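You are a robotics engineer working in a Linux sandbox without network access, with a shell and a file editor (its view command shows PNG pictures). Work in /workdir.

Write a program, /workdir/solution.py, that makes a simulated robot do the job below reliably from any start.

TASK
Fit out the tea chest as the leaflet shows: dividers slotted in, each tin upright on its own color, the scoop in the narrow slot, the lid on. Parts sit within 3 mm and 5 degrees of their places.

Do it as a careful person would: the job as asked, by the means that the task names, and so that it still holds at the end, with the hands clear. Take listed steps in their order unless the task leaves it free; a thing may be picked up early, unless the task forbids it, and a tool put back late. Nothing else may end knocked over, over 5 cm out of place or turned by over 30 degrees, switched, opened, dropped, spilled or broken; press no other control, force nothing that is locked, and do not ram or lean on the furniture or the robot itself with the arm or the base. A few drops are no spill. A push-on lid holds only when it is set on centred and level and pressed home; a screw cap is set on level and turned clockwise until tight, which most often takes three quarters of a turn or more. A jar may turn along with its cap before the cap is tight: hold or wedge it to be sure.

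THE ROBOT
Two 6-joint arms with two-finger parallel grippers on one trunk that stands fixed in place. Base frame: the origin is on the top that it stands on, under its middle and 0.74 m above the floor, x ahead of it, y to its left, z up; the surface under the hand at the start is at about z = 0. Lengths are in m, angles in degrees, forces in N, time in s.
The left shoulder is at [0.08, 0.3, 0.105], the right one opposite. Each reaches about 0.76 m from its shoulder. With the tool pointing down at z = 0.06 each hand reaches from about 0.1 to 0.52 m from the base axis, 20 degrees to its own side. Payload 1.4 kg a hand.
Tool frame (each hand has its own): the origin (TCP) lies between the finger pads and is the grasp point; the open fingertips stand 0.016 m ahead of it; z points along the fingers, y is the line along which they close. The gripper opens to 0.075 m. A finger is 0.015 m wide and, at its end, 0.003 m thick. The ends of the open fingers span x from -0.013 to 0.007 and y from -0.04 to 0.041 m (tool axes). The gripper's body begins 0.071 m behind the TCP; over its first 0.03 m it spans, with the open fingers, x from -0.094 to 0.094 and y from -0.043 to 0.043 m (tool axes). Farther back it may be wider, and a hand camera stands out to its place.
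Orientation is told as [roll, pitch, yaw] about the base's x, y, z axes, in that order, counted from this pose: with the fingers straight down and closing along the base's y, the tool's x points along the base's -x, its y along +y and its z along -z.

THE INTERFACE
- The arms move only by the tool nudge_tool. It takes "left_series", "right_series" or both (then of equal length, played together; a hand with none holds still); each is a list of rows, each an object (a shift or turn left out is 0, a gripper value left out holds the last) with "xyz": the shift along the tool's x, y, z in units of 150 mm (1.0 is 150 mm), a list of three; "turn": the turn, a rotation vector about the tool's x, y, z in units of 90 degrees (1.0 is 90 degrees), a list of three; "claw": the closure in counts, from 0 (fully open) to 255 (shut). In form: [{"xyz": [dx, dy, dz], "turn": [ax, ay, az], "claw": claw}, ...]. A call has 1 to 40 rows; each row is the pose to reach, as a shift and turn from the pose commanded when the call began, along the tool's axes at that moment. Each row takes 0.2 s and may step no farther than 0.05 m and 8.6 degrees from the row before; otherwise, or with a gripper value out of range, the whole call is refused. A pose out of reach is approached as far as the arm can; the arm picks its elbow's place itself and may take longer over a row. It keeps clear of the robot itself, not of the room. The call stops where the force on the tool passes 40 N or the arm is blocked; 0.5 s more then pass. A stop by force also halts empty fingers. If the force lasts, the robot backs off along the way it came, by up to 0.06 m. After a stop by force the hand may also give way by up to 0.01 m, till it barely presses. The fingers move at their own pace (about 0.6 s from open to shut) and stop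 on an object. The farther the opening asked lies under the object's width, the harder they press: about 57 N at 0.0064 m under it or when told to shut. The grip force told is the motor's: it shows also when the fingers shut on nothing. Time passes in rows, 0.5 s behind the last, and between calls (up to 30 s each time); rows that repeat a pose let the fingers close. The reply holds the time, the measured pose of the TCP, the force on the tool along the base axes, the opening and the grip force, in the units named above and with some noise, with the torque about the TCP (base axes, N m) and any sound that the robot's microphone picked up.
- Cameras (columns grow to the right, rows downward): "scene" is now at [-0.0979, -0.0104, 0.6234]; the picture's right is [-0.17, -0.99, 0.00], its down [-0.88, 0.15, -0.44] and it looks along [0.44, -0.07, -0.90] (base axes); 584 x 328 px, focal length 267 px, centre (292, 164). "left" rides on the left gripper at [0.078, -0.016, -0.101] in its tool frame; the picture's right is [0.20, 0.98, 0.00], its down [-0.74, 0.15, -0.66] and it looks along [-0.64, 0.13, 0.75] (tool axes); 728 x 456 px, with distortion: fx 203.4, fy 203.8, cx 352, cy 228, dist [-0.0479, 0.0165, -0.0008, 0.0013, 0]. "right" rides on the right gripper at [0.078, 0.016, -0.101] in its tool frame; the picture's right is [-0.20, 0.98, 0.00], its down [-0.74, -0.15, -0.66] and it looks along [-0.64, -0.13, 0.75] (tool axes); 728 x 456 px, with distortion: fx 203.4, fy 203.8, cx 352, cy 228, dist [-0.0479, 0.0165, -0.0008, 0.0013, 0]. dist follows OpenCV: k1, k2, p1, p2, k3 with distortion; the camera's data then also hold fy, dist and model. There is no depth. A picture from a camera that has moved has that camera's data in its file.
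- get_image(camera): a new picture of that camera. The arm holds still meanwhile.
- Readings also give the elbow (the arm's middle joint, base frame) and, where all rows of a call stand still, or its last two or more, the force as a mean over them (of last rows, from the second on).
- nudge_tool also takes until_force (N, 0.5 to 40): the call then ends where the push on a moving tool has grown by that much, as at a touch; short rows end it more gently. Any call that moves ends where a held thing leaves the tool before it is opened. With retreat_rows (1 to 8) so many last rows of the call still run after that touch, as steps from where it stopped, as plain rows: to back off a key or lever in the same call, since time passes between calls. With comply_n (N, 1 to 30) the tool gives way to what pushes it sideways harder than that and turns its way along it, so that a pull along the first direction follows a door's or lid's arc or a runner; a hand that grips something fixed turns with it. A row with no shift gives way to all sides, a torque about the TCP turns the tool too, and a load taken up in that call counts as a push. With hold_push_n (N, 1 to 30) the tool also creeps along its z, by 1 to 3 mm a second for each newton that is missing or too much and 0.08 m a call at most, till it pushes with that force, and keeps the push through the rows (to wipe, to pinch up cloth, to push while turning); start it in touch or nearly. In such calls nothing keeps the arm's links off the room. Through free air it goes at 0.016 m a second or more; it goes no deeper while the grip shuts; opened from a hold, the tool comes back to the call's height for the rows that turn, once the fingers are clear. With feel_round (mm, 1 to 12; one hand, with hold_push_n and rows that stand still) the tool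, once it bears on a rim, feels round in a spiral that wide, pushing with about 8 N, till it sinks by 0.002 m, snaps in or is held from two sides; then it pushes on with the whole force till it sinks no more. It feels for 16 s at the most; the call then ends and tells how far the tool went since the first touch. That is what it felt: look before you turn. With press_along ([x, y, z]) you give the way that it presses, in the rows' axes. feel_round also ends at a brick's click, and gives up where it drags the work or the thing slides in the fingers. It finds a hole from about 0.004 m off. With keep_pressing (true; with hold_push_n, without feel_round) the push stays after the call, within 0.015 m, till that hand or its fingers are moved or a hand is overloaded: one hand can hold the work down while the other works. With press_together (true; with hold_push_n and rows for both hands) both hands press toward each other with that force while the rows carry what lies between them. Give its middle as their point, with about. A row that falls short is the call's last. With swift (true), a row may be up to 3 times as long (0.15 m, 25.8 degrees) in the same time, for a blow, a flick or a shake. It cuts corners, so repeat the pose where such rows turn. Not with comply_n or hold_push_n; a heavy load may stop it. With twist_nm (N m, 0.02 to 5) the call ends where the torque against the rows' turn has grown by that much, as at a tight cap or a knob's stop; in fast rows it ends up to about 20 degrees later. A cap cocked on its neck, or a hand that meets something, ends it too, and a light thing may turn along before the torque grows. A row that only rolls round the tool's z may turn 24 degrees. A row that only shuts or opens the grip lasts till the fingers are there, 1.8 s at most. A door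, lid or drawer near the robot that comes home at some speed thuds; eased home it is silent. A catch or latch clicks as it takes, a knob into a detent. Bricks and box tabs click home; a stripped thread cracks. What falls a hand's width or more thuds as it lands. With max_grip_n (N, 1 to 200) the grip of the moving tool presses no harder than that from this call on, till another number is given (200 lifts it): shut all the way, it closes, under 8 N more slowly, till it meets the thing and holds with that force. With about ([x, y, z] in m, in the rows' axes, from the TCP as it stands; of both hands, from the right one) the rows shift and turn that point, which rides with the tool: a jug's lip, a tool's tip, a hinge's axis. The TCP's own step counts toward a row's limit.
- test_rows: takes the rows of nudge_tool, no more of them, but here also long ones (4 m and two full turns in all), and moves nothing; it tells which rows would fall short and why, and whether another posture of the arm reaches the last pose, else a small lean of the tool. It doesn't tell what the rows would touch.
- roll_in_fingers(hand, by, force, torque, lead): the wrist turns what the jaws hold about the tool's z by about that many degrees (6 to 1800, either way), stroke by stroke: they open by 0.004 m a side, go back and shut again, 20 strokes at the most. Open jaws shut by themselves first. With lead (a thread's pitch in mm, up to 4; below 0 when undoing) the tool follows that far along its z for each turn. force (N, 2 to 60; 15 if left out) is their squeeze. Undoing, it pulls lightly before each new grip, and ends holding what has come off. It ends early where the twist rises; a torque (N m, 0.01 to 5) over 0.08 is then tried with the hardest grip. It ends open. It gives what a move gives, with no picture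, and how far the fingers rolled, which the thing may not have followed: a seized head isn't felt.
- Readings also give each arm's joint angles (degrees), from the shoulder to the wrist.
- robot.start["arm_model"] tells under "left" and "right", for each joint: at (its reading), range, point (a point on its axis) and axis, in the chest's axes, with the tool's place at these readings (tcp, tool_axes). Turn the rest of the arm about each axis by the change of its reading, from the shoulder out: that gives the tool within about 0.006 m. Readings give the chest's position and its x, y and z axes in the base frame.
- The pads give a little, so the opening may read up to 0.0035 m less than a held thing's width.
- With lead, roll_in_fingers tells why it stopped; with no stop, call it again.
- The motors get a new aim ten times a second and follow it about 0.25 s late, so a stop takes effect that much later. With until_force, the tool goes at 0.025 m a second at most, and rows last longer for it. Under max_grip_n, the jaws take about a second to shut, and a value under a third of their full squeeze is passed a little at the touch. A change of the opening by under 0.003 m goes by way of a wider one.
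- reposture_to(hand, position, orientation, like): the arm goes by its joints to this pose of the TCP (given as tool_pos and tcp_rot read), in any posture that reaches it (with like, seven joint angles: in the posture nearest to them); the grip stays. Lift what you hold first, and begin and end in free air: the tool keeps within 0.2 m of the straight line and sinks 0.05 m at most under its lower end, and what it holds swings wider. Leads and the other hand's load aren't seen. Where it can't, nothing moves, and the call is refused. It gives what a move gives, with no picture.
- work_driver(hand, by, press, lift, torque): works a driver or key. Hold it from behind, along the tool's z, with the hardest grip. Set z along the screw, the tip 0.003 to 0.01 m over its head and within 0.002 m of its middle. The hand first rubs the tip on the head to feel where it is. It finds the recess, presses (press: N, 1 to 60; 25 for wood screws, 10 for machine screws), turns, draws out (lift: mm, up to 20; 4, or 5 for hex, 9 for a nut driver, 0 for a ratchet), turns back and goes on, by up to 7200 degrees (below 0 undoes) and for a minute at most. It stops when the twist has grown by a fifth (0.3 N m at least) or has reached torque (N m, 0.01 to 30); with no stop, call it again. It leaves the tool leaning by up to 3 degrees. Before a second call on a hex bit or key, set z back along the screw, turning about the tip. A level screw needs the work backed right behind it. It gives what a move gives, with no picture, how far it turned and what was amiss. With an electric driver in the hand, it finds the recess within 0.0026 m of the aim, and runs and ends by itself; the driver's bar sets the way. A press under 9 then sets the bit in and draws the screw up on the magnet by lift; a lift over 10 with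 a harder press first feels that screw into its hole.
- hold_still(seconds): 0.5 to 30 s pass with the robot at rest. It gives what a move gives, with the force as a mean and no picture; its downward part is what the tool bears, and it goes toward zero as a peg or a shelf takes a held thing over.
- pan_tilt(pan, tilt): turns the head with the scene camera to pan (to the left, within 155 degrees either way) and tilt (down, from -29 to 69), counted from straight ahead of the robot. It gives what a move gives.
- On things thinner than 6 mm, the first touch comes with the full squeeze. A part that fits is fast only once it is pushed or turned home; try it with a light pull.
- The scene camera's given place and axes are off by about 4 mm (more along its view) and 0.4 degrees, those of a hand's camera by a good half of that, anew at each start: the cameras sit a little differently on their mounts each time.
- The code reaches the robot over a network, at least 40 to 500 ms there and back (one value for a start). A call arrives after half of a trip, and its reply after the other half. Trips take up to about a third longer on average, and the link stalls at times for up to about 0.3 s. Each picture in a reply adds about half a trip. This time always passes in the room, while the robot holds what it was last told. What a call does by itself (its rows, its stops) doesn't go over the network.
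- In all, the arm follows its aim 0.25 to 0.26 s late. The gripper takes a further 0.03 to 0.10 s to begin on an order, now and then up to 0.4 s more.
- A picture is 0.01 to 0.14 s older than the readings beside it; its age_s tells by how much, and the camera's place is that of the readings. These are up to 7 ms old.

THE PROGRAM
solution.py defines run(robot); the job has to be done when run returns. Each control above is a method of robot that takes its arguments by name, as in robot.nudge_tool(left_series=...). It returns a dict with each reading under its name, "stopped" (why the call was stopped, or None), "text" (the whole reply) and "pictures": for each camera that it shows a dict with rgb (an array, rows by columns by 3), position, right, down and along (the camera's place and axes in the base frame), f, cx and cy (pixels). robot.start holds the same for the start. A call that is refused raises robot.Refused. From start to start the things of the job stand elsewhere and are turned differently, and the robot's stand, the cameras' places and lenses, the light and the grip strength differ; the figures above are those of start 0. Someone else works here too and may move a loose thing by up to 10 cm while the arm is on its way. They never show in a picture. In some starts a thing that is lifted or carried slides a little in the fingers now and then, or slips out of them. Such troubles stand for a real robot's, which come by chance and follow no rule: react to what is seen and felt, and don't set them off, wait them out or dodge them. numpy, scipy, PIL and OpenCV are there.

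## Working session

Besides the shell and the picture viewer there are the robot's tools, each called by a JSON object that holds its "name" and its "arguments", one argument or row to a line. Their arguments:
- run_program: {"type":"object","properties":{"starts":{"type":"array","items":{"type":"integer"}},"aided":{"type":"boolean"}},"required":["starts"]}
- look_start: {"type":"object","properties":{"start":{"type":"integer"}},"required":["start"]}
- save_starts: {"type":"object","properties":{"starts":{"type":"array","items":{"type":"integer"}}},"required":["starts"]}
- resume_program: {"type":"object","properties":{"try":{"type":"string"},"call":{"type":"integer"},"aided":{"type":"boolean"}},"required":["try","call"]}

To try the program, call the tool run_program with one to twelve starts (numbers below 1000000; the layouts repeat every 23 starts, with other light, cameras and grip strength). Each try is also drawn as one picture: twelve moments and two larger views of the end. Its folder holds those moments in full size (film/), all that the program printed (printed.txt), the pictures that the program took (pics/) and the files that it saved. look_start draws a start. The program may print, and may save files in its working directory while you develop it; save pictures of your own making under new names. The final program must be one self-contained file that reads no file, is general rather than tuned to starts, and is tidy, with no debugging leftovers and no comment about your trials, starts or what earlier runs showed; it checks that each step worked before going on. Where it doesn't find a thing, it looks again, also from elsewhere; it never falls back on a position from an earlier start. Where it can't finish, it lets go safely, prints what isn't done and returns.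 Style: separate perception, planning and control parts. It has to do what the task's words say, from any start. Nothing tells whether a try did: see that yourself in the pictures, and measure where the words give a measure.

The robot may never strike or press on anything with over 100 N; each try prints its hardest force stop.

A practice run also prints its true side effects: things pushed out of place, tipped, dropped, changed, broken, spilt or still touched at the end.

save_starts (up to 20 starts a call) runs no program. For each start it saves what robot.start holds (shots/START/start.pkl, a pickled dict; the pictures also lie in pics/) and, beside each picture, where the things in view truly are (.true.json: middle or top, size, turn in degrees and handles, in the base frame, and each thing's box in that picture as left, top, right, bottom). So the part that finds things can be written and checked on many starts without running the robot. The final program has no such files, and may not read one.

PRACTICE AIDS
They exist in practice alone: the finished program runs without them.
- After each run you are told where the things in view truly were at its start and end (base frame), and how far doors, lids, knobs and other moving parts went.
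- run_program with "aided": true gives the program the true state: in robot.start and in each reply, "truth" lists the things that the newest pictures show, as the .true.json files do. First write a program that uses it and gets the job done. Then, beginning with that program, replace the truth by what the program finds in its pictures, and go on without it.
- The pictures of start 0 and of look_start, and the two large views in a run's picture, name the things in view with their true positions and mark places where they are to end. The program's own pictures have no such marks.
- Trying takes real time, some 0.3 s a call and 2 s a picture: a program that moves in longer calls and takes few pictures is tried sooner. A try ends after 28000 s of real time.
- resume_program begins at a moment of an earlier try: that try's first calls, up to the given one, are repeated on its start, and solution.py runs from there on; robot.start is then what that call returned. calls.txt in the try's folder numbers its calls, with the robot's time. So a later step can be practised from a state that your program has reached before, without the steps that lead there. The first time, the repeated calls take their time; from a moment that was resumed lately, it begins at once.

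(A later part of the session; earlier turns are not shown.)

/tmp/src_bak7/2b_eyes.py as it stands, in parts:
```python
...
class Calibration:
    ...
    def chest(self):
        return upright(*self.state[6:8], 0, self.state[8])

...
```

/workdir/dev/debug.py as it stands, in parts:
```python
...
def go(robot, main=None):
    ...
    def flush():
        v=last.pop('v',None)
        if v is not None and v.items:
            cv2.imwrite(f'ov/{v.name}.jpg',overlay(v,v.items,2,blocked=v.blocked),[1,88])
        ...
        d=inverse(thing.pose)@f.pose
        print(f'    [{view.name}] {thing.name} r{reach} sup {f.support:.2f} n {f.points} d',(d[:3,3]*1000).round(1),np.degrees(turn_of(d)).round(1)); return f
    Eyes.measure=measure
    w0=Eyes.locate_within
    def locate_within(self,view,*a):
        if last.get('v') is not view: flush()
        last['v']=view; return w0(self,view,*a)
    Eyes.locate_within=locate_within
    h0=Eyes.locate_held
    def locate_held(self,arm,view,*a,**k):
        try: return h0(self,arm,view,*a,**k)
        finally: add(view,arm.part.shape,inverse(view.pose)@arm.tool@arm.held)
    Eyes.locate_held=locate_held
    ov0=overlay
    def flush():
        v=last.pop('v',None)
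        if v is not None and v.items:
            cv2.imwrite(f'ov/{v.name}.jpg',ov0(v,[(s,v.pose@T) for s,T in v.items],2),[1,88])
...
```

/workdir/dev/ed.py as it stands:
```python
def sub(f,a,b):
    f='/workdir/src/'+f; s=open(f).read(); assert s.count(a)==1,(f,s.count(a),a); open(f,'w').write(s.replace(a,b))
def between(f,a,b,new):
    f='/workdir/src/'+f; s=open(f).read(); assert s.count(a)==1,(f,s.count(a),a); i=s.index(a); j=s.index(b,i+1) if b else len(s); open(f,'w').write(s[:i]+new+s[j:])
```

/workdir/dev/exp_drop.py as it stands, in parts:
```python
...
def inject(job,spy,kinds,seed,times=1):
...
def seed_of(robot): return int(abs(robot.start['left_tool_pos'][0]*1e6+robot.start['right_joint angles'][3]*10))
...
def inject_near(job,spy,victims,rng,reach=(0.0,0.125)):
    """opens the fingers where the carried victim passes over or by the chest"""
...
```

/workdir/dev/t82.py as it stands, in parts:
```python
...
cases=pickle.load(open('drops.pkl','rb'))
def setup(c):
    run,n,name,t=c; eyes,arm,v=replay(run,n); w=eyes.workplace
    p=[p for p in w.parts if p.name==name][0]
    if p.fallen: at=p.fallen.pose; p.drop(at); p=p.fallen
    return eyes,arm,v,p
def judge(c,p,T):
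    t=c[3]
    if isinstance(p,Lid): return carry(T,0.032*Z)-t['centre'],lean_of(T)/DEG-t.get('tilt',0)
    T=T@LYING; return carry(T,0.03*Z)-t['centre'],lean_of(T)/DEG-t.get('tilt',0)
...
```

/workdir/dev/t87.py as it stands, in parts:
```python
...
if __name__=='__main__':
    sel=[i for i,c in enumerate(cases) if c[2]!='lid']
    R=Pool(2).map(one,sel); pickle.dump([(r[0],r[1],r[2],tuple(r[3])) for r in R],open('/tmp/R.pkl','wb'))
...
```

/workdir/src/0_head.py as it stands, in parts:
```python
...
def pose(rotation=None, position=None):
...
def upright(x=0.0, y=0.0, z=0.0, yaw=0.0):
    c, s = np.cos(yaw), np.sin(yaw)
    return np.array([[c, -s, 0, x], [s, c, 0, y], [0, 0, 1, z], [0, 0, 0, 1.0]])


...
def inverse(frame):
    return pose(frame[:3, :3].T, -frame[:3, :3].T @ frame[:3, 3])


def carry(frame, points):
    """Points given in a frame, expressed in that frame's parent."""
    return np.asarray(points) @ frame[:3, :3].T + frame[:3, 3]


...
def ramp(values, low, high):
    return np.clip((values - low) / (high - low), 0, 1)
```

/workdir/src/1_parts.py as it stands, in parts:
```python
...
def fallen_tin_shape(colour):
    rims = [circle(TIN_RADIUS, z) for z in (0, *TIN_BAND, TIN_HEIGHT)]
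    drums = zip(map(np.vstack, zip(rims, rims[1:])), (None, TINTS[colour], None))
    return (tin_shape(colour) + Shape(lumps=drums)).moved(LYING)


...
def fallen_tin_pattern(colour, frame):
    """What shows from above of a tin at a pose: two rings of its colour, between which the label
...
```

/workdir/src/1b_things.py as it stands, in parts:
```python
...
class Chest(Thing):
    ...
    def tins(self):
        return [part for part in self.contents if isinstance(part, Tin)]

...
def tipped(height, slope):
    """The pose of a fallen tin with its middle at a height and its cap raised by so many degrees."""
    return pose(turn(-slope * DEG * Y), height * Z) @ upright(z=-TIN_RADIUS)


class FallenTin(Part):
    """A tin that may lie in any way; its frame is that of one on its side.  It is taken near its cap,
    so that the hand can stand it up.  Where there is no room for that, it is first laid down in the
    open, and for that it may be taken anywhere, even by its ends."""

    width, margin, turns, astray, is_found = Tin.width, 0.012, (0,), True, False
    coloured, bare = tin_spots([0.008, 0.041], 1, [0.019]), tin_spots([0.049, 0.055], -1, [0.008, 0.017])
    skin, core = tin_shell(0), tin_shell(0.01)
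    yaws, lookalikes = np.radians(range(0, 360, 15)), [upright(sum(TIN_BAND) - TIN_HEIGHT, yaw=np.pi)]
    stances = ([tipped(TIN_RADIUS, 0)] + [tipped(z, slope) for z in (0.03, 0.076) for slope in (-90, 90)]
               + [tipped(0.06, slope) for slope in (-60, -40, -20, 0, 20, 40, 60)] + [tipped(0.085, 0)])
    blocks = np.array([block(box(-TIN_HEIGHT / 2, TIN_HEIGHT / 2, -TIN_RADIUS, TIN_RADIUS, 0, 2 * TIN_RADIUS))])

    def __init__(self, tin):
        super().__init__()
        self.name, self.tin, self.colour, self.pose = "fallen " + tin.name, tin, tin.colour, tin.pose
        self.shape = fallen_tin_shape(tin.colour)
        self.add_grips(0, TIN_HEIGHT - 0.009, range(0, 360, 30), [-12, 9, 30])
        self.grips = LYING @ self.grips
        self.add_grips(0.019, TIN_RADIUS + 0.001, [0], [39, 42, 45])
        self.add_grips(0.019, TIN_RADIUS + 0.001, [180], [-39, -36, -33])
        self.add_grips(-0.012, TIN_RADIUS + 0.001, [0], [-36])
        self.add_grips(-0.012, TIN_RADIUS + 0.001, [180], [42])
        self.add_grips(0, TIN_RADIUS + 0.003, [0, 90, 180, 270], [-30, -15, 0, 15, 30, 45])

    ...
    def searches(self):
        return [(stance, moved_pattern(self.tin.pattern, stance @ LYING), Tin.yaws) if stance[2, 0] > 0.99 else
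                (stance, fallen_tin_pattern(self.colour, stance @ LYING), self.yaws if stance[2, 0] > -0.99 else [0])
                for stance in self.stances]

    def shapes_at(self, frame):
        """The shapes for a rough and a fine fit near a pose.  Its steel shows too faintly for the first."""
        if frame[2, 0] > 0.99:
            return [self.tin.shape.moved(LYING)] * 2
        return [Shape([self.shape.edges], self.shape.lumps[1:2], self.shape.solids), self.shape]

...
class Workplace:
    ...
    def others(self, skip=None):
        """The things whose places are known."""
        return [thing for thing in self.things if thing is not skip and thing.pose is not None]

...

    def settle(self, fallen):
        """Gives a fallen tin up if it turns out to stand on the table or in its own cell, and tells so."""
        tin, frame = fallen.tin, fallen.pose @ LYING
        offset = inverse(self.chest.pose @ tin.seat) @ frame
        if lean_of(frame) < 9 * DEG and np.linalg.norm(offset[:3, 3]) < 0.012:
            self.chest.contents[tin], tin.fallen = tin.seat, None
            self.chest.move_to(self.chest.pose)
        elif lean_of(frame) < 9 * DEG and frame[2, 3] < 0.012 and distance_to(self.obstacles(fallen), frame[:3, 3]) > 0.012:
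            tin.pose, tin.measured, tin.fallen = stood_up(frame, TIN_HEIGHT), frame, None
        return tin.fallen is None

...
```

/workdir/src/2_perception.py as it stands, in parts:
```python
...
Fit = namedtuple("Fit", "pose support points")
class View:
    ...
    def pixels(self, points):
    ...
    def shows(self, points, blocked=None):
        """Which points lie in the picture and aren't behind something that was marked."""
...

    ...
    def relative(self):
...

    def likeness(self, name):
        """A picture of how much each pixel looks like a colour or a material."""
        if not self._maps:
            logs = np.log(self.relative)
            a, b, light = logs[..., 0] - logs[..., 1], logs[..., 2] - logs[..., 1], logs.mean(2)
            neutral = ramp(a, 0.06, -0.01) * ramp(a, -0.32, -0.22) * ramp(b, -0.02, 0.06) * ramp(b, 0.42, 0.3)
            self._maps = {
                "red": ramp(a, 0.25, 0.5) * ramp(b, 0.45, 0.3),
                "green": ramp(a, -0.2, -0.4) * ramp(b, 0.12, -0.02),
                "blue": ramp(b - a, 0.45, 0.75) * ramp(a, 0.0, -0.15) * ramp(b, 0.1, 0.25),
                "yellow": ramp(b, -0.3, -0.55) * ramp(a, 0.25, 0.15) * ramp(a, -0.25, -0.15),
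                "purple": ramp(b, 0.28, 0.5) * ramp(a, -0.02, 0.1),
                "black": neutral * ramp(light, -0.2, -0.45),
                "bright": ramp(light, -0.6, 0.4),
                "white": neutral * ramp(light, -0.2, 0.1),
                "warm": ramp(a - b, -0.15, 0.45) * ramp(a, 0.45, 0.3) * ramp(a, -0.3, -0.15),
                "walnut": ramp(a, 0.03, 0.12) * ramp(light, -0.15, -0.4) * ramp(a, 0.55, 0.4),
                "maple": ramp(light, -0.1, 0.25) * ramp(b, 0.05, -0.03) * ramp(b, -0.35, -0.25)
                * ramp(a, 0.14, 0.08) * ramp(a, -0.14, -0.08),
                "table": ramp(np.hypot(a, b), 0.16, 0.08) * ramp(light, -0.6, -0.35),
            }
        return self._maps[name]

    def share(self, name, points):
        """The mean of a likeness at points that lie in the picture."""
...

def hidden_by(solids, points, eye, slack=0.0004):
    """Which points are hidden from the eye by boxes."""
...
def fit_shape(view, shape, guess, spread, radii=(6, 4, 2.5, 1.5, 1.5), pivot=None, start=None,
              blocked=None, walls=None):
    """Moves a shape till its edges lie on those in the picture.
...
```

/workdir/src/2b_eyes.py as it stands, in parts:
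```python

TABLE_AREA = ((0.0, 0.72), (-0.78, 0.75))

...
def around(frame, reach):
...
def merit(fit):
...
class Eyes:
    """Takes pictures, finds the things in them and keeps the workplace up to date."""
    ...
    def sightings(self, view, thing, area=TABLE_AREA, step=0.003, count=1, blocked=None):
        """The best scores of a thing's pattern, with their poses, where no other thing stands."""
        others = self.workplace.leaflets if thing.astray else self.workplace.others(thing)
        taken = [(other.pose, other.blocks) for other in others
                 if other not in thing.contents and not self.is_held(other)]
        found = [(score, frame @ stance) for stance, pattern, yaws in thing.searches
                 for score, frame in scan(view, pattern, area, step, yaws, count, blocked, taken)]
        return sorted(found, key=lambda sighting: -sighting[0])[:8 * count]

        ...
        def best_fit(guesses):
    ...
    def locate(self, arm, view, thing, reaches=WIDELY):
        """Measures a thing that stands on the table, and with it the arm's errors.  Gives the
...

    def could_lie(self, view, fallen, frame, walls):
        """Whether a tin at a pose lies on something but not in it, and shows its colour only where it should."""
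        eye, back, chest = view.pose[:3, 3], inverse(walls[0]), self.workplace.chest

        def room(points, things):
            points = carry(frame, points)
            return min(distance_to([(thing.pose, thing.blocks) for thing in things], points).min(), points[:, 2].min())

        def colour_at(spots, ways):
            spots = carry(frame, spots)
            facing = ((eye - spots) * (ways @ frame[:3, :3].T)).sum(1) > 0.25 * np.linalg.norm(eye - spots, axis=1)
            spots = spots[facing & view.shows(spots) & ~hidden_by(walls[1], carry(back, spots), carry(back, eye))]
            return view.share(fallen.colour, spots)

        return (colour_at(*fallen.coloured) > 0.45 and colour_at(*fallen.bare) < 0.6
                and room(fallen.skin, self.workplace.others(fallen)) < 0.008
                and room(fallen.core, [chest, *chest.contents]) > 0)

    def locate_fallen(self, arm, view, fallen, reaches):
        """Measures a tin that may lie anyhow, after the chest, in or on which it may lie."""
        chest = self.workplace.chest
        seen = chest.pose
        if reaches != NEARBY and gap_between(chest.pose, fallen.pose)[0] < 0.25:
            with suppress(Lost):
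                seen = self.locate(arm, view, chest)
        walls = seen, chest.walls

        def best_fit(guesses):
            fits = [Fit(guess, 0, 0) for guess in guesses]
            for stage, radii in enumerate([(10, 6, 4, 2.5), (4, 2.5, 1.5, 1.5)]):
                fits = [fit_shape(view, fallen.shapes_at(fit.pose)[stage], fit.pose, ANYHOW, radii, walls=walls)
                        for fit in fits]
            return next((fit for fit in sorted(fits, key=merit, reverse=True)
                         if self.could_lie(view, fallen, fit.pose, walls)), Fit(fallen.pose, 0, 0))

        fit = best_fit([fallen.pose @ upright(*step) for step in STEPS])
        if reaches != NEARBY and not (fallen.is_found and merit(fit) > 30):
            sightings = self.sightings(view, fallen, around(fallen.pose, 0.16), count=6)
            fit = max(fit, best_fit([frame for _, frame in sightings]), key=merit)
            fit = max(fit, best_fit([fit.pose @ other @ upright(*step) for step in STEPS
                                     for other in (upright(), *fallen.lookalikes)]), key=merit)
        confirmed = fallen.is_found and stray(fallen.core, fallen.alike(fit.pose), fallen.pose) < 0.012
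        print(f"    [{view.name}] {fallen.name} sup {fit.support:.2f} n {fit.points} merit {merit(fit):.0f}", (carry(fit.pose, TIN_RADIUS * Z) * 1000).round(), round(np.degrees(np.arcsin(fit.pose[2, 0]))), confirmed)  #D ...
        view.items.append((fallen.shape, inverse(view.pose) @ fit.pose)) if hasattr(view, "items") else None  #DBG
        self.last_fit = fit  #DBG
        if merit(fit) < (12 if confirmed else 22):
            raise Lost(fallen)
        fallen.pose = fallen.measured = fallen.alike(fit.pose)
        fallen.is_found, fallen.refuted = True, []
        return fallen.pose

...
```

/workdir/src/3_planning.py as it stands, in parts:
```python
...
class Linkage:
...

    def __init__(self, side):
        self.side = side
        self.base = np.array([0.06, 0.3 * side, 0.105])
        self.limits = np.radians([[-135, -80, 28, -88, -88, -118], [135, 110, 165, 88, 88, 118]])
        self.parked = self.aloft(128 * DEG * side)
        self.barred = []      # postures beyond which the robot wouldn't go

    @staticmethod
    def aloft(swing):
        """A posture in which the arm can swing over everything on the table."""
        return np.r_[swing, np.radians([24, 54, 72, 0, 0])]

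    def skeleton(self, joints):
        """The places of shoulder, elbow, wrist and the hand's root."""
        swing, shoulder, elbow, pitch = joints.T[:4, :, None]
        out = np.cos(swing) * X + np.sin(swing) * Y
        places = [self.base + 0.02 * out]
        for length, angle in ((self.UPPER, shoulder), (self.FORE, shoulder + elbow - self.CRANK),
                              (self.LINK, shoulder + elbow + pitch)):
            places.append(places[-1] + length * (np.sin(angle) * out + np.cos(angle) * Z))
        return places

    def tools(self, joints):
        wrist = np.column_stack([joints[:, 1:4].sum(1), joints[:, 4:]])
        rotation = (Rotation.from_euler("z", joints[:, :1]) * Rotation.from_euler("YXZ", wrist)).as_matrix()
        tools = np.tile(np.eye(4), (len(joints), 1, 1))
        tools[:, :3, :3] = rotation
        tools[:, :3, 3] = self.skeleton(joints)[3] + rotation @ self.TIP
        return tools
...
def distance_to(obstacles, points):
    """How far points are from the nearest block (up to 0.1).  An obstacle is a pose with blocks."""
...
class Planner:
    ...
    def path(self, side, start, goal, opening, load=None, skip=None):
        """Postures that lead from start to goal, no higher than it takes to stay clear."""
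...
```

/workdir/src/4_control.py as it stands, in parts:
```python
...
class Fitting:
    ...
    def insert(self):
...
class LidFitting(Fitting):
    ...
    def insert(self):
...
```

```bash
cd /workdir/dev; cat > t89.py <<'EOF'
from t82 import *
import io,contextlib
def one(i):
    c=cases[i]; eyes,arm,v,p=setup(c); t=c[3]; ch=eyes.workplace.chest
    with contextlib.redirect_stdout(io.StringIO()):
        try: seen=eyes.locate(arm,v,ch)
        except Lost: seen=ch.pose
    walls=seen,ch.walls; fits=[]
    for yaw in range(0,360,20) if 10<t['tilt']<170 else [0]:
      for dz in ([0] if 10<t['tilt']<170 else [0,0.004,-0.004]):
        g=upright(t['centre'][0]+dz,t['centre'][1],0,yaw*DEG)@tipped(t['centre'][2],90-t['tilt']); f=Fit(g,0,0)
        for s,r in enumerate([(10,6,4,2.5),(4,2.5,1.5,1.5)]): f=fit_shape(v,p.shapes_at(f.pose)[s],f.pose,ANYHOW,r,walls=walls)
        d,a=judge(c,p,f.pose)
        if np.linalg.norm(d)<0.016 and abs(a)<12: fits.append(f)
    if not fits: return f'{i} none'
    f=max(fits,key=merit); eye=v.pose[:3,3]; back=inverse(seen); out=[]
    for spots,ways in (p.coloured,p.bare):
        s=carry(f.pose,spots); facing=((eye-s)*(ways@f.pose[:3,:3].T)).sum(1)>0.25*np.linalg.norm(eye-s,axis=1)
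        s=s[facing&v.shows(s)&~hidden_by(ch.walls,carry(back,s),carry(back,eye))]
        u=np.rint(v.pixels(s)).astype(int); L=np.log(v.relative[u[:,1],u[:,0]])
        out.append(f"n{len(s):2d} blk {v.share('black',s):.2f} light {np.median(L.mean(1)) if len(s) else 0:5.2f} a {np.median(L[:,0]-L[:,1]) if len(s) else 0:5.2f} b {np.median(L[:,2]-L[:,1]) if len(s) else 0:5.2f}")
    S=eyes.sightings(v,p,around(p.pose,0.16),count=6); near=[k for k,(s,g) in enumerate(S) if np.linalg.norm(carry(g,TIN_RADIUS*Z)-carry(f.pose,TIN_RADIUS*Z))<0.02 and g[:3,0]@f.pose[:3,0]>0.85]
    return f"{i:3d} t{t['tilt']:3d} sup {f.support:.2f} merit {merit(f):3.0f} ok {int(eyes.could_lie(v,p,f.pose,walls))} | {' | '.join(out)} {near[:3]}"
if __name__=='__main__':
    for l in Pool(2).map(one,[i for i,c in enumerate(cases) if c[2]=='black tin']): print(l)
EOF
time python3 t89.py
```

```text
  0 t180 sup 0.77 merit  54 ok 0 | n18 blk 0.22 light -1.80 a  0.06 b  0.05 | n40 blk 0.00 light -0.08 a -0.04 b  0.11 []
  1 t180 sup 0.73 merit  47 ok 0 | n16 blk 0.30 light -1.86 a  0.02 b  0.02 | n40 blk 0.00 light -0.11 a -0.03 b  0.10 []
  2 t180 sup 0.80 merit  57 ok 0 | n13 blk 0.29 light -1.32 a  0.01 b  0.01 | n36 blk 0.01 light  0.01 a -0.07 b  0.12 []
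  3 t180 sup 0.76 merit  51 ok 0 | n16 blk 0.10 light -1.90 a  0.06 b -0.02 | n40 blk 0.01 light -0.11 a -0.04 b  0.11 []
 16 t  0 sup 0.87 merit  63 ok 0 | n28 blk 0.42 light -1.16 a -0.03 b  0.02 | n16 blk 0.04 light -0.41 a  0.01 b -0.06 [0, 1, 2]
 17 t  0 sup 0.81 merit  42 ok 0 | n24 blk 0.34 light -1.49 a  0.00 b -0.01 | n16 blk 0.18 light -0.62 a  0.01 b -0.03 [0, 1, 2]
 18 t  0 sup 0.00 merit   0 ok 0 | n 0 blk 0.00 light  0.00 a  0.00 b  0.00 | n 0 blk 0.00 light  0.00 a  0.00 b  0.00 []
 19 t  0 sup 0.86 merit  61 ok 0 | n28 blk 0.41 light -1.07 a -0.01 b  0.02 | n16 blk 0.04 light -0.36 a  0.01 b -0.05 [0, 1, 2]
 28 t 89 sup 0.73 merit  40 ok 1 | n18 blk 0.83 light -1.43 a -0.06 b  0.17 | n26 blk 0.29 light -0.39 a -0.01 b  0.00 [9]
 29 t 89 sup 0.46 merit  11 ok 1 | n16 blk 0.81 light -0.69 a -0.12 b  0.22 | n11 blk 0.09 light  0.25 a -0.10 b  0.14 [0]
 30 t 89 sup 0.00 merit   0 ok 0 | n 0 blk 0.00 light  0.00 a  0.00 b  0.00 | n 0 blk 0.00 light  0.00 a  0.00 b  0.00 []
 31 t 89 sup 0.84 merit  52 ok 1 | n15 blk 0.98 light -0.95 a -0.10 b  0.21 | n30 blk 0.13 light -0.39 a  0.00 b -0.00 [7]
 48 t125 sup 0.52 merit  17 ok 1 | n16 blk 0.97 light -1.24 a -0.11 b  0.27 | n40 blk 0.39 light -0.42 a -0.02 b  0.02 [29]
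 49 t125 sup 0.52 merit  17 ok 1 | n15 blk 0.93 light -0.84 a -0.10 b  0.24 | n38 blk 0.02 light -0.15 a -0.01 b  0.06 [20, 26, 40]
 50 t125 sup 0.76 merit  39 ok 1 | n17 blk 0.92 light -1.40 a -0.07 b  0.23 | n26 blk 0.08 light -0.51 a  0.02 b -0.02 [14, 25]
 51 t125 sup 0.81 merit  38 ok 1 | n10 blk 0.95 light -1.29 a -0.10 b  0.22 | n24 blk 0.00 light -0.48 a  0.03 b -0.06 []
 56 t 89 sup 0.67 merit  34 ok 1 | n18 blk 0.88 light -1.44 a -0.07 b  0.22 | n34 blk 0.27 light -0.75 a  0.02 b  0.01 []
 57 t 89 sup 0.66 merit  33 ok 1 | n18 blk 0.86 light -1.50 a -0.08 b  0.23 | n20 blk 0.44 light -0.45 a -0.07 b  0.15 []
 58 t 89 sup 0.81 merit  62 ok 1 | n18 blk 1.00 light -1.27 a -0.07 b  0.21 | n39 blk 0.19 light -0.63 a  0.04 b  0.00 []
 59 t 89 sup 0.70 merit  38 ok 1 | n18 blk 0.89 light -1.44 a -0.07 b  0.19 | n38 blk 0.33 light -0.74 a  0.01 b  0.01 []
 72 t 53 sup 0.41 merit  10 ok 0 | n28 blk 0.46 light -0.89 a -0.08 b  0.12 | n18 blk 0.62 light -0.55 a -0.09 b  0.15 [33]
 73 t 53 sup 0.37 merit   8 ok 0 | n18 blk 0.52 light -0.44 a -0.04 b  0.06 | n18 blk 0.81 light -0.54 a -0.09 b  0.11 [1]
 74 t 53 sup 0.38 merit   8 ok 0 | n26 blk 0.46 light -0.63 a -0.07 b  0.12 | n18 blk 0.82 light -0.65 a -0.12 b  0.21 []
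 75 t 53 sup 0.65 merit  42 ok 1 | n29 blk 0.94 light -1.09 a -0.10 b  0.23 | n18 blk 0.45 light -0.37 a -0.08 b  0.14 [34]
 84 t136 sup 0.76 merit  17 ok 1 | n 7 blk 0.63 light -1.15 a -0.11 b  0.07 | n19 blk 0.12 light -0.22 a -0.10 b  0.15 []
 85 t136 sup 0.72 merit  21 ok 1 | n10 blk 0.57 light -0.74 a -0.11 b  0.12 | n19 blk 0.02 light  0.01 a -0.12 b  0.14 []
 86 t136 sup 0.80 merit  15 ok 1 | n 2 blk 0.94 light -0.89 a -0.08 b  0.08 | n18 blk 0.12 light -0.22 a -0.11 b  0.15 []
 87 t136 sup 0.59 merit  14 ok 1 | n11 blk 0.82 light -0.77 a -0.09 b  0.13 | n29 blk 0.02 light  0.09 a -0.12 b  0.18 []
100 t 89 sup 0.73 merit  54 ok 1 | n23 blk 0.80 light -1.39 a -0.01 b  0.12 | n20 blk 0.47 light -0.52 a -0.04 b  0.08 []
101 t 89 sup 0.58 merit  34 ok 1 | n30 blk 0.79 light -0.79 a -0.08 b  0.17 | n18 blk 0.27 light -0.28 a -0.06 b  0.08 []
102 t 89 sup 0.80 merit  83 ok 1 | n30 blk 0.82 light -1.55 a -0.05 b  0.14 | n18 blk 0.60 light -0.65 a -0.04 b  0.10 []
103 t 89 sup 0.69 merit  53 ok 0 | n14 blk 0.91 light -1.22 a -0.08 b  0.21 | n18 blk 0.70 light -0.51 a -0.01 b  0.06 []
112 t 89 sup 0.76 merit  31 ok 1 | n 8 blk 0.88 light -1.63 a -0.06 b  0.14 | n26 blk 0.07 light -1.23 a  0.06 b -0.10 []
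113 t 89 sup 0.80 merit  66 ok 1 | n18 blk 0.96 light -1.06 a -0.12 b  0.20 | n42 blk 0.07 light -0.44 a  0.01 b -0.05 [6]
114 t 89 sup 0.50 merit  21 ok 0 | n30 blk 0.15 light -0.32 a -0.04 b  0.06 | n18 blk 0.83 light -0.80 a -0.11 b  0.14 [2]
115 t 89 sup 0.68 merit  38 ok 1 | n18 blk 0.70 light -1.59 a -0.05 b  0.10 | n42 blk 0.05 light -1.33 a  0.04 b -0.06 [0, 1]
132 t 89 sup 0.86 merit  45 ok 1 | n15 blk 0.89 light -0.78 a -0.09 b  0.17 | n20 blk 0.30 light -0.32 a -0.04 b  0.10 [5]
133 t 89 sup 0.75 merit  30 ok 1 | n14 blk 0.84 light -0.77 a -0.08 b  0.20 | n16 blk 0.42 light -0.35 a -0.04 b  0.11 []
134 t 89 sup 0.82 merit  49 ok 1 | n15 blk 0.93 light -0.95 a -0.13 b  0.20 | n20 blk 0.27 light -0.29 a -0.07 b  0.10 [0]
135 t 89 sup 0.73 merit  38 ok 1 | n16 blk 0.98 light -0.85 a -0.09 b  0.21 | n18 blk 0.21 light -0.20 a -0.04 b  0.10 [1]
140 t180 sup 0.62 merit  32 ok 0 | n18 blk 0.37 light -1.29 a  0.03 b  0.01 | n42 blk 0.15 light -0.27 a -0.06 b  0.09 []
141 t180 sup 0.66 merit  37 ok 1 | n18 blk 0.59 light -1.41 a  0.01 b  0.06 | n42 blk 0.58 light -0.45 a -0.07 b  0.13 []
142 t180 sup 0.00 merit   0 ok 0 | n 0 blk 0.00 light  0.00 a  0.00 b  0.00 | n 0 blk 0.00 light  0.00 a  0.00 b  0.00 []
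143 t180 sup 0.62 merit  31 ok 0 | n18 blk 0.36 light -1.26 a  0.03 b  0.02 | n42 blk 0.14 light -0.28 a -0.07 b  0.11 []
real	1m10.751s
user	2m7.008s
sys	0m0.172s
```

```bash
cd /workdir/dev; cat > /tmp/e.py <<'EOF'
from ed import *
sub('2_perception.py','''                "bright": ramp''','''                "jet": ramp(light, -0.55, -0.85) * ramp(a, 0.16, 0.08) * ramp(a, -0.3, -0.2)
                * ramp(b, -0.1, -0.02) * ramp(b, 0.45, 0.33),
                "bright": ramp''')
sub('1b_things.py','''        self.shape = fallen_tin_shape(tin.colour)
''','''        self.shape, self.paint = fallen_tin_shape(tin.colour), {"black": "jet"}.get(tin.colour, tin.colour)
''')
sub('1b_things.py','fallen_tin_pattern(self.colour, stance','fallen_tin_pattern(self.paint, stance')
sub('2b_eyes.py','view.share(fallen.colour, spots)','view.share(fallen.paint, spots)')
EOF
PYTHONPATH=.:$PYTHONPATH python3 /tmp/e.py; sed -i "s/if c\[2\]!='lid'\]/if c[2]!='lid' and (len(sys.argv)<2 or sys.argv[1] in c[2])]/" t87.py; time python3 t87.py black; sed -i "s/v.share('black',s)/v.share('jet',s)/" t89.py; python3 t89.py | cut -c1-46,78-92,124-
```

```text
  0 219 black  z 30 t180 d130 | --  0.42/  9 --  0.31/  4 --  0.17/  0 --  0.34/  4
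 16 220 black  z 30 t  0 d131 | --  0.38/  4 --  0.54/ 10 -- x0.38/  7 --  0.52/ 13
 28 221 black  z 23 t 89 d106 | ok  0.73/ 40 --  0.49/ 15 -- x0.37/  6 --  0.28/  2
 48 222 black  z 57 t125 d 55 | low 0.53/ 19 --  0.41/  9 --  0.51/ 17 --  0.47/ 11
 56 223 black  z 23 t 89 d 64 | --  0.35/  5 --  0.53/ 21 --  0.56/ 19 BAD 0.68/ 39
 72 224 black  z 57 t 53 d  4 | BAD 0.57/ 24 ok  0.72/ 67 ok  0.78/ 76 ok  0.65/ 43
 84 225 black  z 60 t136 d119 | --  0.46/ 16 --  0.52/ 18 --  0.30/  3 --  0.54/ 21
100 226 black  z 61 t 89 d 79 | ok  0.73/ 55 --  0.28/  3 --  0.38/  7 --  0.38/  3
112 227 black  z 23 t 89 d104 | BADx0.55/ 22 ok  0.81/ 68 --  0.44/ 12 ok  0.68/ 39
132 228 black  z 23 t 89 d136 | --  0.43/ 12 --  0.36/  6 --  0.45/ 10 --  0.48/ 15
140 229 black  z 30 t180 d174 | --  0.24/  1 --  0.45/ 11 -- x0.33/  4 --  0.35/  4
ok 7 BAD 3 lost 34 time 4.4
  0 t180 sup 0.77 merit  54 ok 1 | n18 blk 0.8 n40 blk 0.23 l
  1 t180 sup 0.73 merit  47 ok 1 | n16 blk 0.8 n40 blk 0.17 l
  2 t180 sup 0.80 merit  57 ok 1 | n13 blk 0.9 n36 blk 0.00 l
  3 t180 sup 0.76 merit  51 ok 1 | n16 blk 0.8 n40 blk 0.23 l
 16 t  0 sup 0.87 merit  63 ok 0 | n28 blk 0.4 n16 blk 0.00 l1, 2]
 17 t  0 sup 0.81 merit  42 ok 0 | n24 blk 0.4 n16 blk 0.26 l4, 5]
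 18 t  0 sup 0.00 merit   0 ok 0 | n 0 blk 0.0 n 0 blk 0.00 l
 19 t  0 sup 0.86 merit  61 ok 0 | n28 blk 0.4 n16 blk 0.00 l1, 2]
 28 t 89 sup 0.73 merit  40 ok 1 | n18 blk 0.9 n26 blk 0.00 l
 29 t 89 sup 0.46 merit  11 ok 1 | n16 blk 0.4 n11 blk 0.00 l
 30 t 89 sup 0.00 merit   0 ok 0 | n 0 blk 0.0 n 0 blk 0.00 l
 31 t 89 sup 0.84 merit  52 ok 1 | n15 blk 0.8 n30 blk 0.05 l
 48 t125 sup 0.52 merit  17 ok 1 | n16 blk 1.0 n40 blk 0.17 l
 49 t125 sup 0.52 merit  17 ok 1 | n15 blk 0.8 n38 blk 0.00 l
 50 t125 sup 0.76 merit  39 ok 1 | n17 blk 0.9 n26 blk 0.05 l
 51 t125 sup 0.81 merit  38 ok 1 | n10 blk 1.0 n24 blk 0.00 l
 56 t 89 sup 0.67 merit  34 ok 1 | n18 blk 1.0 n34 blk 0.40 l
 57 t 89 sup 0.66 merit  33 ok 1 | n18 blk 0.9 n20 blk 0.17 l
 58 t 89 sup 0.81 merit  62 ok 1 | n18 blk 1.0 n39 blk 0.31 l
 59 t 89 sup 0.70 merit  38 ok 1 | n18 blk 0.9 n38 blk 0.46 l
 72 t 53 sup 0.41 merit  10 ok 1 | n28 blk 0.5 n18 blk 0.43 l
 73 t 53 sup 0.37 merit   8 ok 0 | n18 blk 0.4 n18 blk 0.32 l23]
 74 t 53 sup 0.38 merit   8 ok 0 | n26 blk 0.3 n18 blk 0.49 l 42]
 75 t 53 sup 0.65 merit  42 ok 1 | n29 blk 0.9 n18 blk 0.08 l 47]
 84 t136 sup 0.76 merit  17 ok 1 | n 7 blk 0.9 n19 blk 0.00 l
 85 t136 sup 0.72 merit  21 ok 1 | n10 blk 0.5 n19 blk 0.02 l
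 86 t136 sup 0.80 merit  15 ok 1 | n 2 blk 1.0 n18 blk 0.00 l
 87 t136 sup 0.59 merit  14 ok 1 | n11 blk 0.5 n29 blk 0.06 l
100 t 89 sup 0.73 merit  54 ok 1 | n23 blk 0.9 n20 blk 0.10 l
101 t 89 sup 0.58 merit  34 ok 1 | n30 blk 0.5 n18 blk 0.00 l
102 t 89 sup 0.80 merit  83 ok 1 | n30 blk 0.9 n18 blk 0.22 l
103 t 89 sup 0.69 merit  53 ok 1 | n14 blk 0.7 n18 blk 0.25 l
112 t 89 sup 0.76 merit  31 ok 1 | n 8 blk 0.9 n26 blk 0.05 l
113 t 89 sup 0.80 merit  66 ok 1 | n18 blk 0.8 n42 blk 0.07 l
114 t 89 sup 0.50 merit  21 ok 0 | n30 blk 0.1 n18 blk 0.56 l
115 t 89 sup 0.68 merit  38 ok 1 | n18 blk 0.9 n42 blk 0.12 l
132 t 89 sup 0.86 merit  45 ok 1 | n15 blk 0.7 n20 blk 0.00 l
133 t 89 sup 0.75 merit  30 ok 1 | n14 blk 0.6 n16 blk 0.00 l
134 t 89 sup 0.82 merit  49 ok 1 | n15 blk 0.7 n20 blk 0.05 l
135 t 89 sup 0.73 merit  38 ok 1 | n16 blk 0.6 n18 blk 0.01 l
140 t180 sup 0.62 merit  32 ok 1 | n18 blk 0.9 n42 blk 0.00 l
141 t180 sup 0.66 merit  37 ok 1 | n18 blk 1.0 n42 blk 0.09 l
142 t180 sup 0.00 merit   0 ok 0 | n 0 blk 0.0 n 0 blk 0.00 l
143 t180 sup 0.62 merit  31 ok 1 | n18 blk 0.9 n42 blk 0.00 l
real	1m44.595s
user	3m12.639s
sys	0m0.189s
```

```bash
cd /workdir/dev; cat > /tmp/e.py <<'EOF'
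from ed import *
sub('2_perception.py','''                "jet": ramp(light, -0.55, -0.85) * ramp(a, 0.16, 0.08) * ramp(a, -0.3, -0.2)
                * ramp(b, -0.1, -0.02) * ramp(b, 0.45, 0.33),
''','''                "dark": np.maximum(neutral * ramp(light, -0.2, -0.45), ramp(light, -0.9, -1.3) * ramp(a, 0.14, 0.07)
                                   * ramp(a, -0.3, -0.2) * ramp(b, -0.08, -0.01) * ramp(b, 0.45, 0.33)),
''')
sub('1b_things.py','"jet"','"dark"')
between('2b_eyes.py','    def could_lie(','    def locate_fallen(','''    @staticmethod
    def shows_paint(view, fallen, frame, walls):
        """Whether a fallen tin's colour shows where it would at a pose, and not where its steel would."""
        eye, back = view.pose[:3, 3], inverse(walls[0])

        def share_at(spots, ways):
            spots = carry(frame, spots)
            facing = ((eye - spots) * (ways @ frame[:3, :3].T)).sum(1) > 0.25 * np.linalg.norm(eye - spots, axis=1)
            spots = spots[facing & view.shows(spots) & ~hidden_by(walls[1], carry(back, spots), carry(back, eye))]
            return view.share(fallen.paint, spots)

        return share_at(*fallen.coloured) > 0.45 and share_at(*fallen.bare) < 0.65

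''')
sub('2b_eyes.py','''                         if self.could_lie(view, fallen, fit.pose, walls)), Fit(fallen.pose, 0, 0))
''','''                         if self.workplace.could_lie(fallen, fit.pose)
                         and self.shows_paint(view, fallen, fit.pose, walls)), Fit(fallen.pose, 0, 0))
''')
sub('2b_eyes.py','''            sightings = self.sightings(view, fallen, around(fallen.pose, 0.16), count=6)
            fit = max(fit, best_fit([frame for _, frame in sightings]), key=merit)
''','''            guesses = [frame for _, frame in self.sightings(view, fallen, around(fallen.pose, 0.16), count=COUNT)
                       if self.workplace.could_lie(fallen, frame, 0.008)]
            fit = max(fit, best_fit(guesses[:KEEP]), key=merit)
''')
sub('2b_eyes.py','''TABLE_AREA = ''','''COUNT, KEEP = 20, 70
TABLE_AREA = ''')
sub('2b_eyes.py','''[:8 * count]''','''[:12 * count]''')
sub('1b_things.py','''    def settle(self, fallen):''','''    def could_lie(self, fallen, frame, slack=0.0):
        """Whether a fallen tin at a pose would rest on something, and not reach into the table or the chest."""
        def room(points, things):
            points = carry(frame, points)
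            return min(distance_to([(thing.pose, thing.blocks) for thing in things], points).min(), points[:, 2].min())

        return (room(fallen.core, [self.chest, *self.chest.contents]) > -slack / 4
                and room(fallen.skin, self.others(fallen)) < 0.008 + slack)

    def settle(self, fallen):''')
EOF
PYTHONPATH=.:$PYTHONPATH python3 /tmp/e.py; time python3 t87.py black
```

```text
  0 219 black  z 30 t180 d130 | --  0.35/  5 --  0.24/  2 --  0.00/  0 --  0.59/ 16
 16 220 black  z 30 t  0 d131 | ok  0.86/ 61 ok  0.84/ 46 -- x0.38/  4 ok  0.87/ 63
 28 221 black  z 23 t 89 d106 | ok  0.73/ 40 low 0.49/ 13 -- x0.46/ 11 --  0.49/ 21
 48 222 black  z 57 t125 d 55 | BAD 0.55/ 23 low 0.48/ 13 --  0.54/ 21 --  0.50/ 13
 56 223 black  z 23 t 89 d 64 | --  0.52/ 20 --  0.46/ 12 ok  0.84/ 68 BAD 0.55/ 22
 72 224 black  z 57 t 53 d  4 | ok  0.54/ 29 ok  0.52/ 25 ok  0.80/ 84 ok  0.65/ 43
 84 225 black  z 60 t136 d119 | BAD 0.62/ 28 --  0.30/  5 BAD 0.56/ 26 --  0.54/ 21
100 226 black  z 61 t 89 d 79 | --  0.65/ 18 ok  0.69/ 55 ok  0.64/ 32 low 0.51/ 15
112 227 black  z 23 t 89 d104 | -- x0.41/ 13 ok  0.81/ 68 ok  0.57/ 26 ok  0.68/ 39
132 228 black  z 23 t 89 d136 | low 0.61/ 13 --  0.45/ 10 ok  0.83/ 48 ok  0.75/ 41
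140 229 black  z 30 t180 d174 | --  0.32/  4 --  0.46/ 13 -- x0.44/ 10 --  0.54/ 15
ok 16 BAD 4 lost 24 time 5.3
real	2m6.288s
user	3m51.828s
sys	0m0.243s
```

```bash
cd /workdir/dev; cat > /tmp/e.py <<'EOF'
from ed import *
sub('2b_eyes.py','''COUNT, KEEP = 20, 70
''','')
sub('2b_eyes.py','count=COUNT','count=20')
sub('2b_eyes.py','[:KEEP]','[:70]')
sub('2b_eyes.py','(12 if confirmed else 22)','(12 if confirmed else 28)')
sub('1b_things.py','''    yaws, lookalikes = np.radians(range(0, 360, 15)), [upright(sum(TIN_BAND) - TIN_HEIGHT, yaw=np.pi)]
''','''    yaws = np.radians(range(0, 360, 15))
    lookalikes = ([upright(sum(TIN_BAND) - TIN_HEIGHT, yaw=np.pi)] + [tipped(TIN_RADIUS, slope) for slope in (-20, 20)]
                  + [upright(yaw=yaw * DEG) for yaw in (-20, 20)])
''')
EOF
PYTHONPATH=.:$PYTHONPATH python3 /tmp/e.py; cat harness.py; cat sm.sh; cat >> exp_drop.py <<'EOF'

def near(robot):
    """the whole job with a tin let fall by or over the chest, another one on the way, and at times the lid"""
    job=Job(robot); w=job.workplace; rng=np.random.default_rng(seed_of(robot)); i,j=rng.choice(6,2,replace=False)
    victims=[w.tins[i]]+([w.lid] if rng.random()<0.5 else [])
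    inject_near(job,robot,victims,rng)
    class Kind(type):
        def __instancecheck__(c,x): return x is w.tins[j]
    inject(job,robot,Kind('K',(),{}),seed_of(robot))
    job.run()
EOF
cat > /workdir/solution.py <<'EOF'
import sys
sys.path.insert(0,'/workdir/dev')
import debug, exp_drop
def run(robot): debug.go(robot, exp_drop.near)
EOF
python3 -c "import exp_drop"
```

```text
import pickle, time, numpy as np
class Spy:
    """Wraps the robot and records every call."""
    def __init__(s,robot):
        s._r=robot; s.start=robot.start; s.Refused=robot.Refused
        s._f=open('log.pkl','wb'); s._n=0; s._dump('start',{},robot.start)
    def _dump(s,name,kw,r):
        r=dict(r); r['pictures']={c:{k:v for k,v in p.items() if k!='rgb'} for c,p in r.get('pictures',{}).items()}
        pickle.dump((s._n,name,kw,r),s._f); s._f.flush()
    def note(s,tag,data):
        pickle.dump((s._n,'note',tag,data),s._f); s._f.flush()
    def __getattr__(s,name):
        f=getattr(s._r,name)
        def g(**kw):
            s._n+=1
            if s._n>640: raise RuntimeError('dev cap')
            r=f(**kw); s._dump(name,kw,r)
            for l in r.get('text','').split('\n'):
                if any(w in l.lower() for w in ('sound','heard','stopped','reach','left the')): print(f'  !! {s._n}',l[:200])
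            return r
        return g
def load(d):
    out=[]
    with open(d+'/log.pkl','rb') as f:
        while True:
            try: out.append(pickle.load(f))
            except EOFError: return out
#!/bin/bash
# summary of runs: sm.sh 037
for d in /workdir/runs/$1*; do echo "--- $(basename $d)"; awk '/^==/{p=$2" "$3} /INJECT|SETBACK|Stopped|Trace|Error|!!|While|blind|touch|path merit/{print "   ",p,":",substr($0,1,110)} /PLACED/{s=$0; gsub(/[\[\]]/," ",s); split(s,a," "); o=o sprintf(" %.1f",sqrt(a[2]^2+a[3]^2))} /relay/{r++} /real time/{t=$3} END{print "   placed:",o,"| relays",r,"| real",t}' $d/trace.txt | uniq -c | head -${2:-14}; done
```

```bash
cd /workdir/dev; sed -i 's/s._n>640/s._n>900/' harness.py; python3 - <<'EOF'
s=open('debug.py').read()
s=s.replace("    h0=Eyes.locate_held\n","""    lf0=Eyes.locate_fallen
    def locate_fallen(self,arm,view,*a):
        if last.get('v') is not view: flush()
        last['v']=view; return lf0(self,arm,view,*a)
    Eyes.locate_fallen=locate_fallen
    h0=Eyes.locate_held
""")
open('debug.py','w').write(s)
EOF
```

```text
(no output)
```

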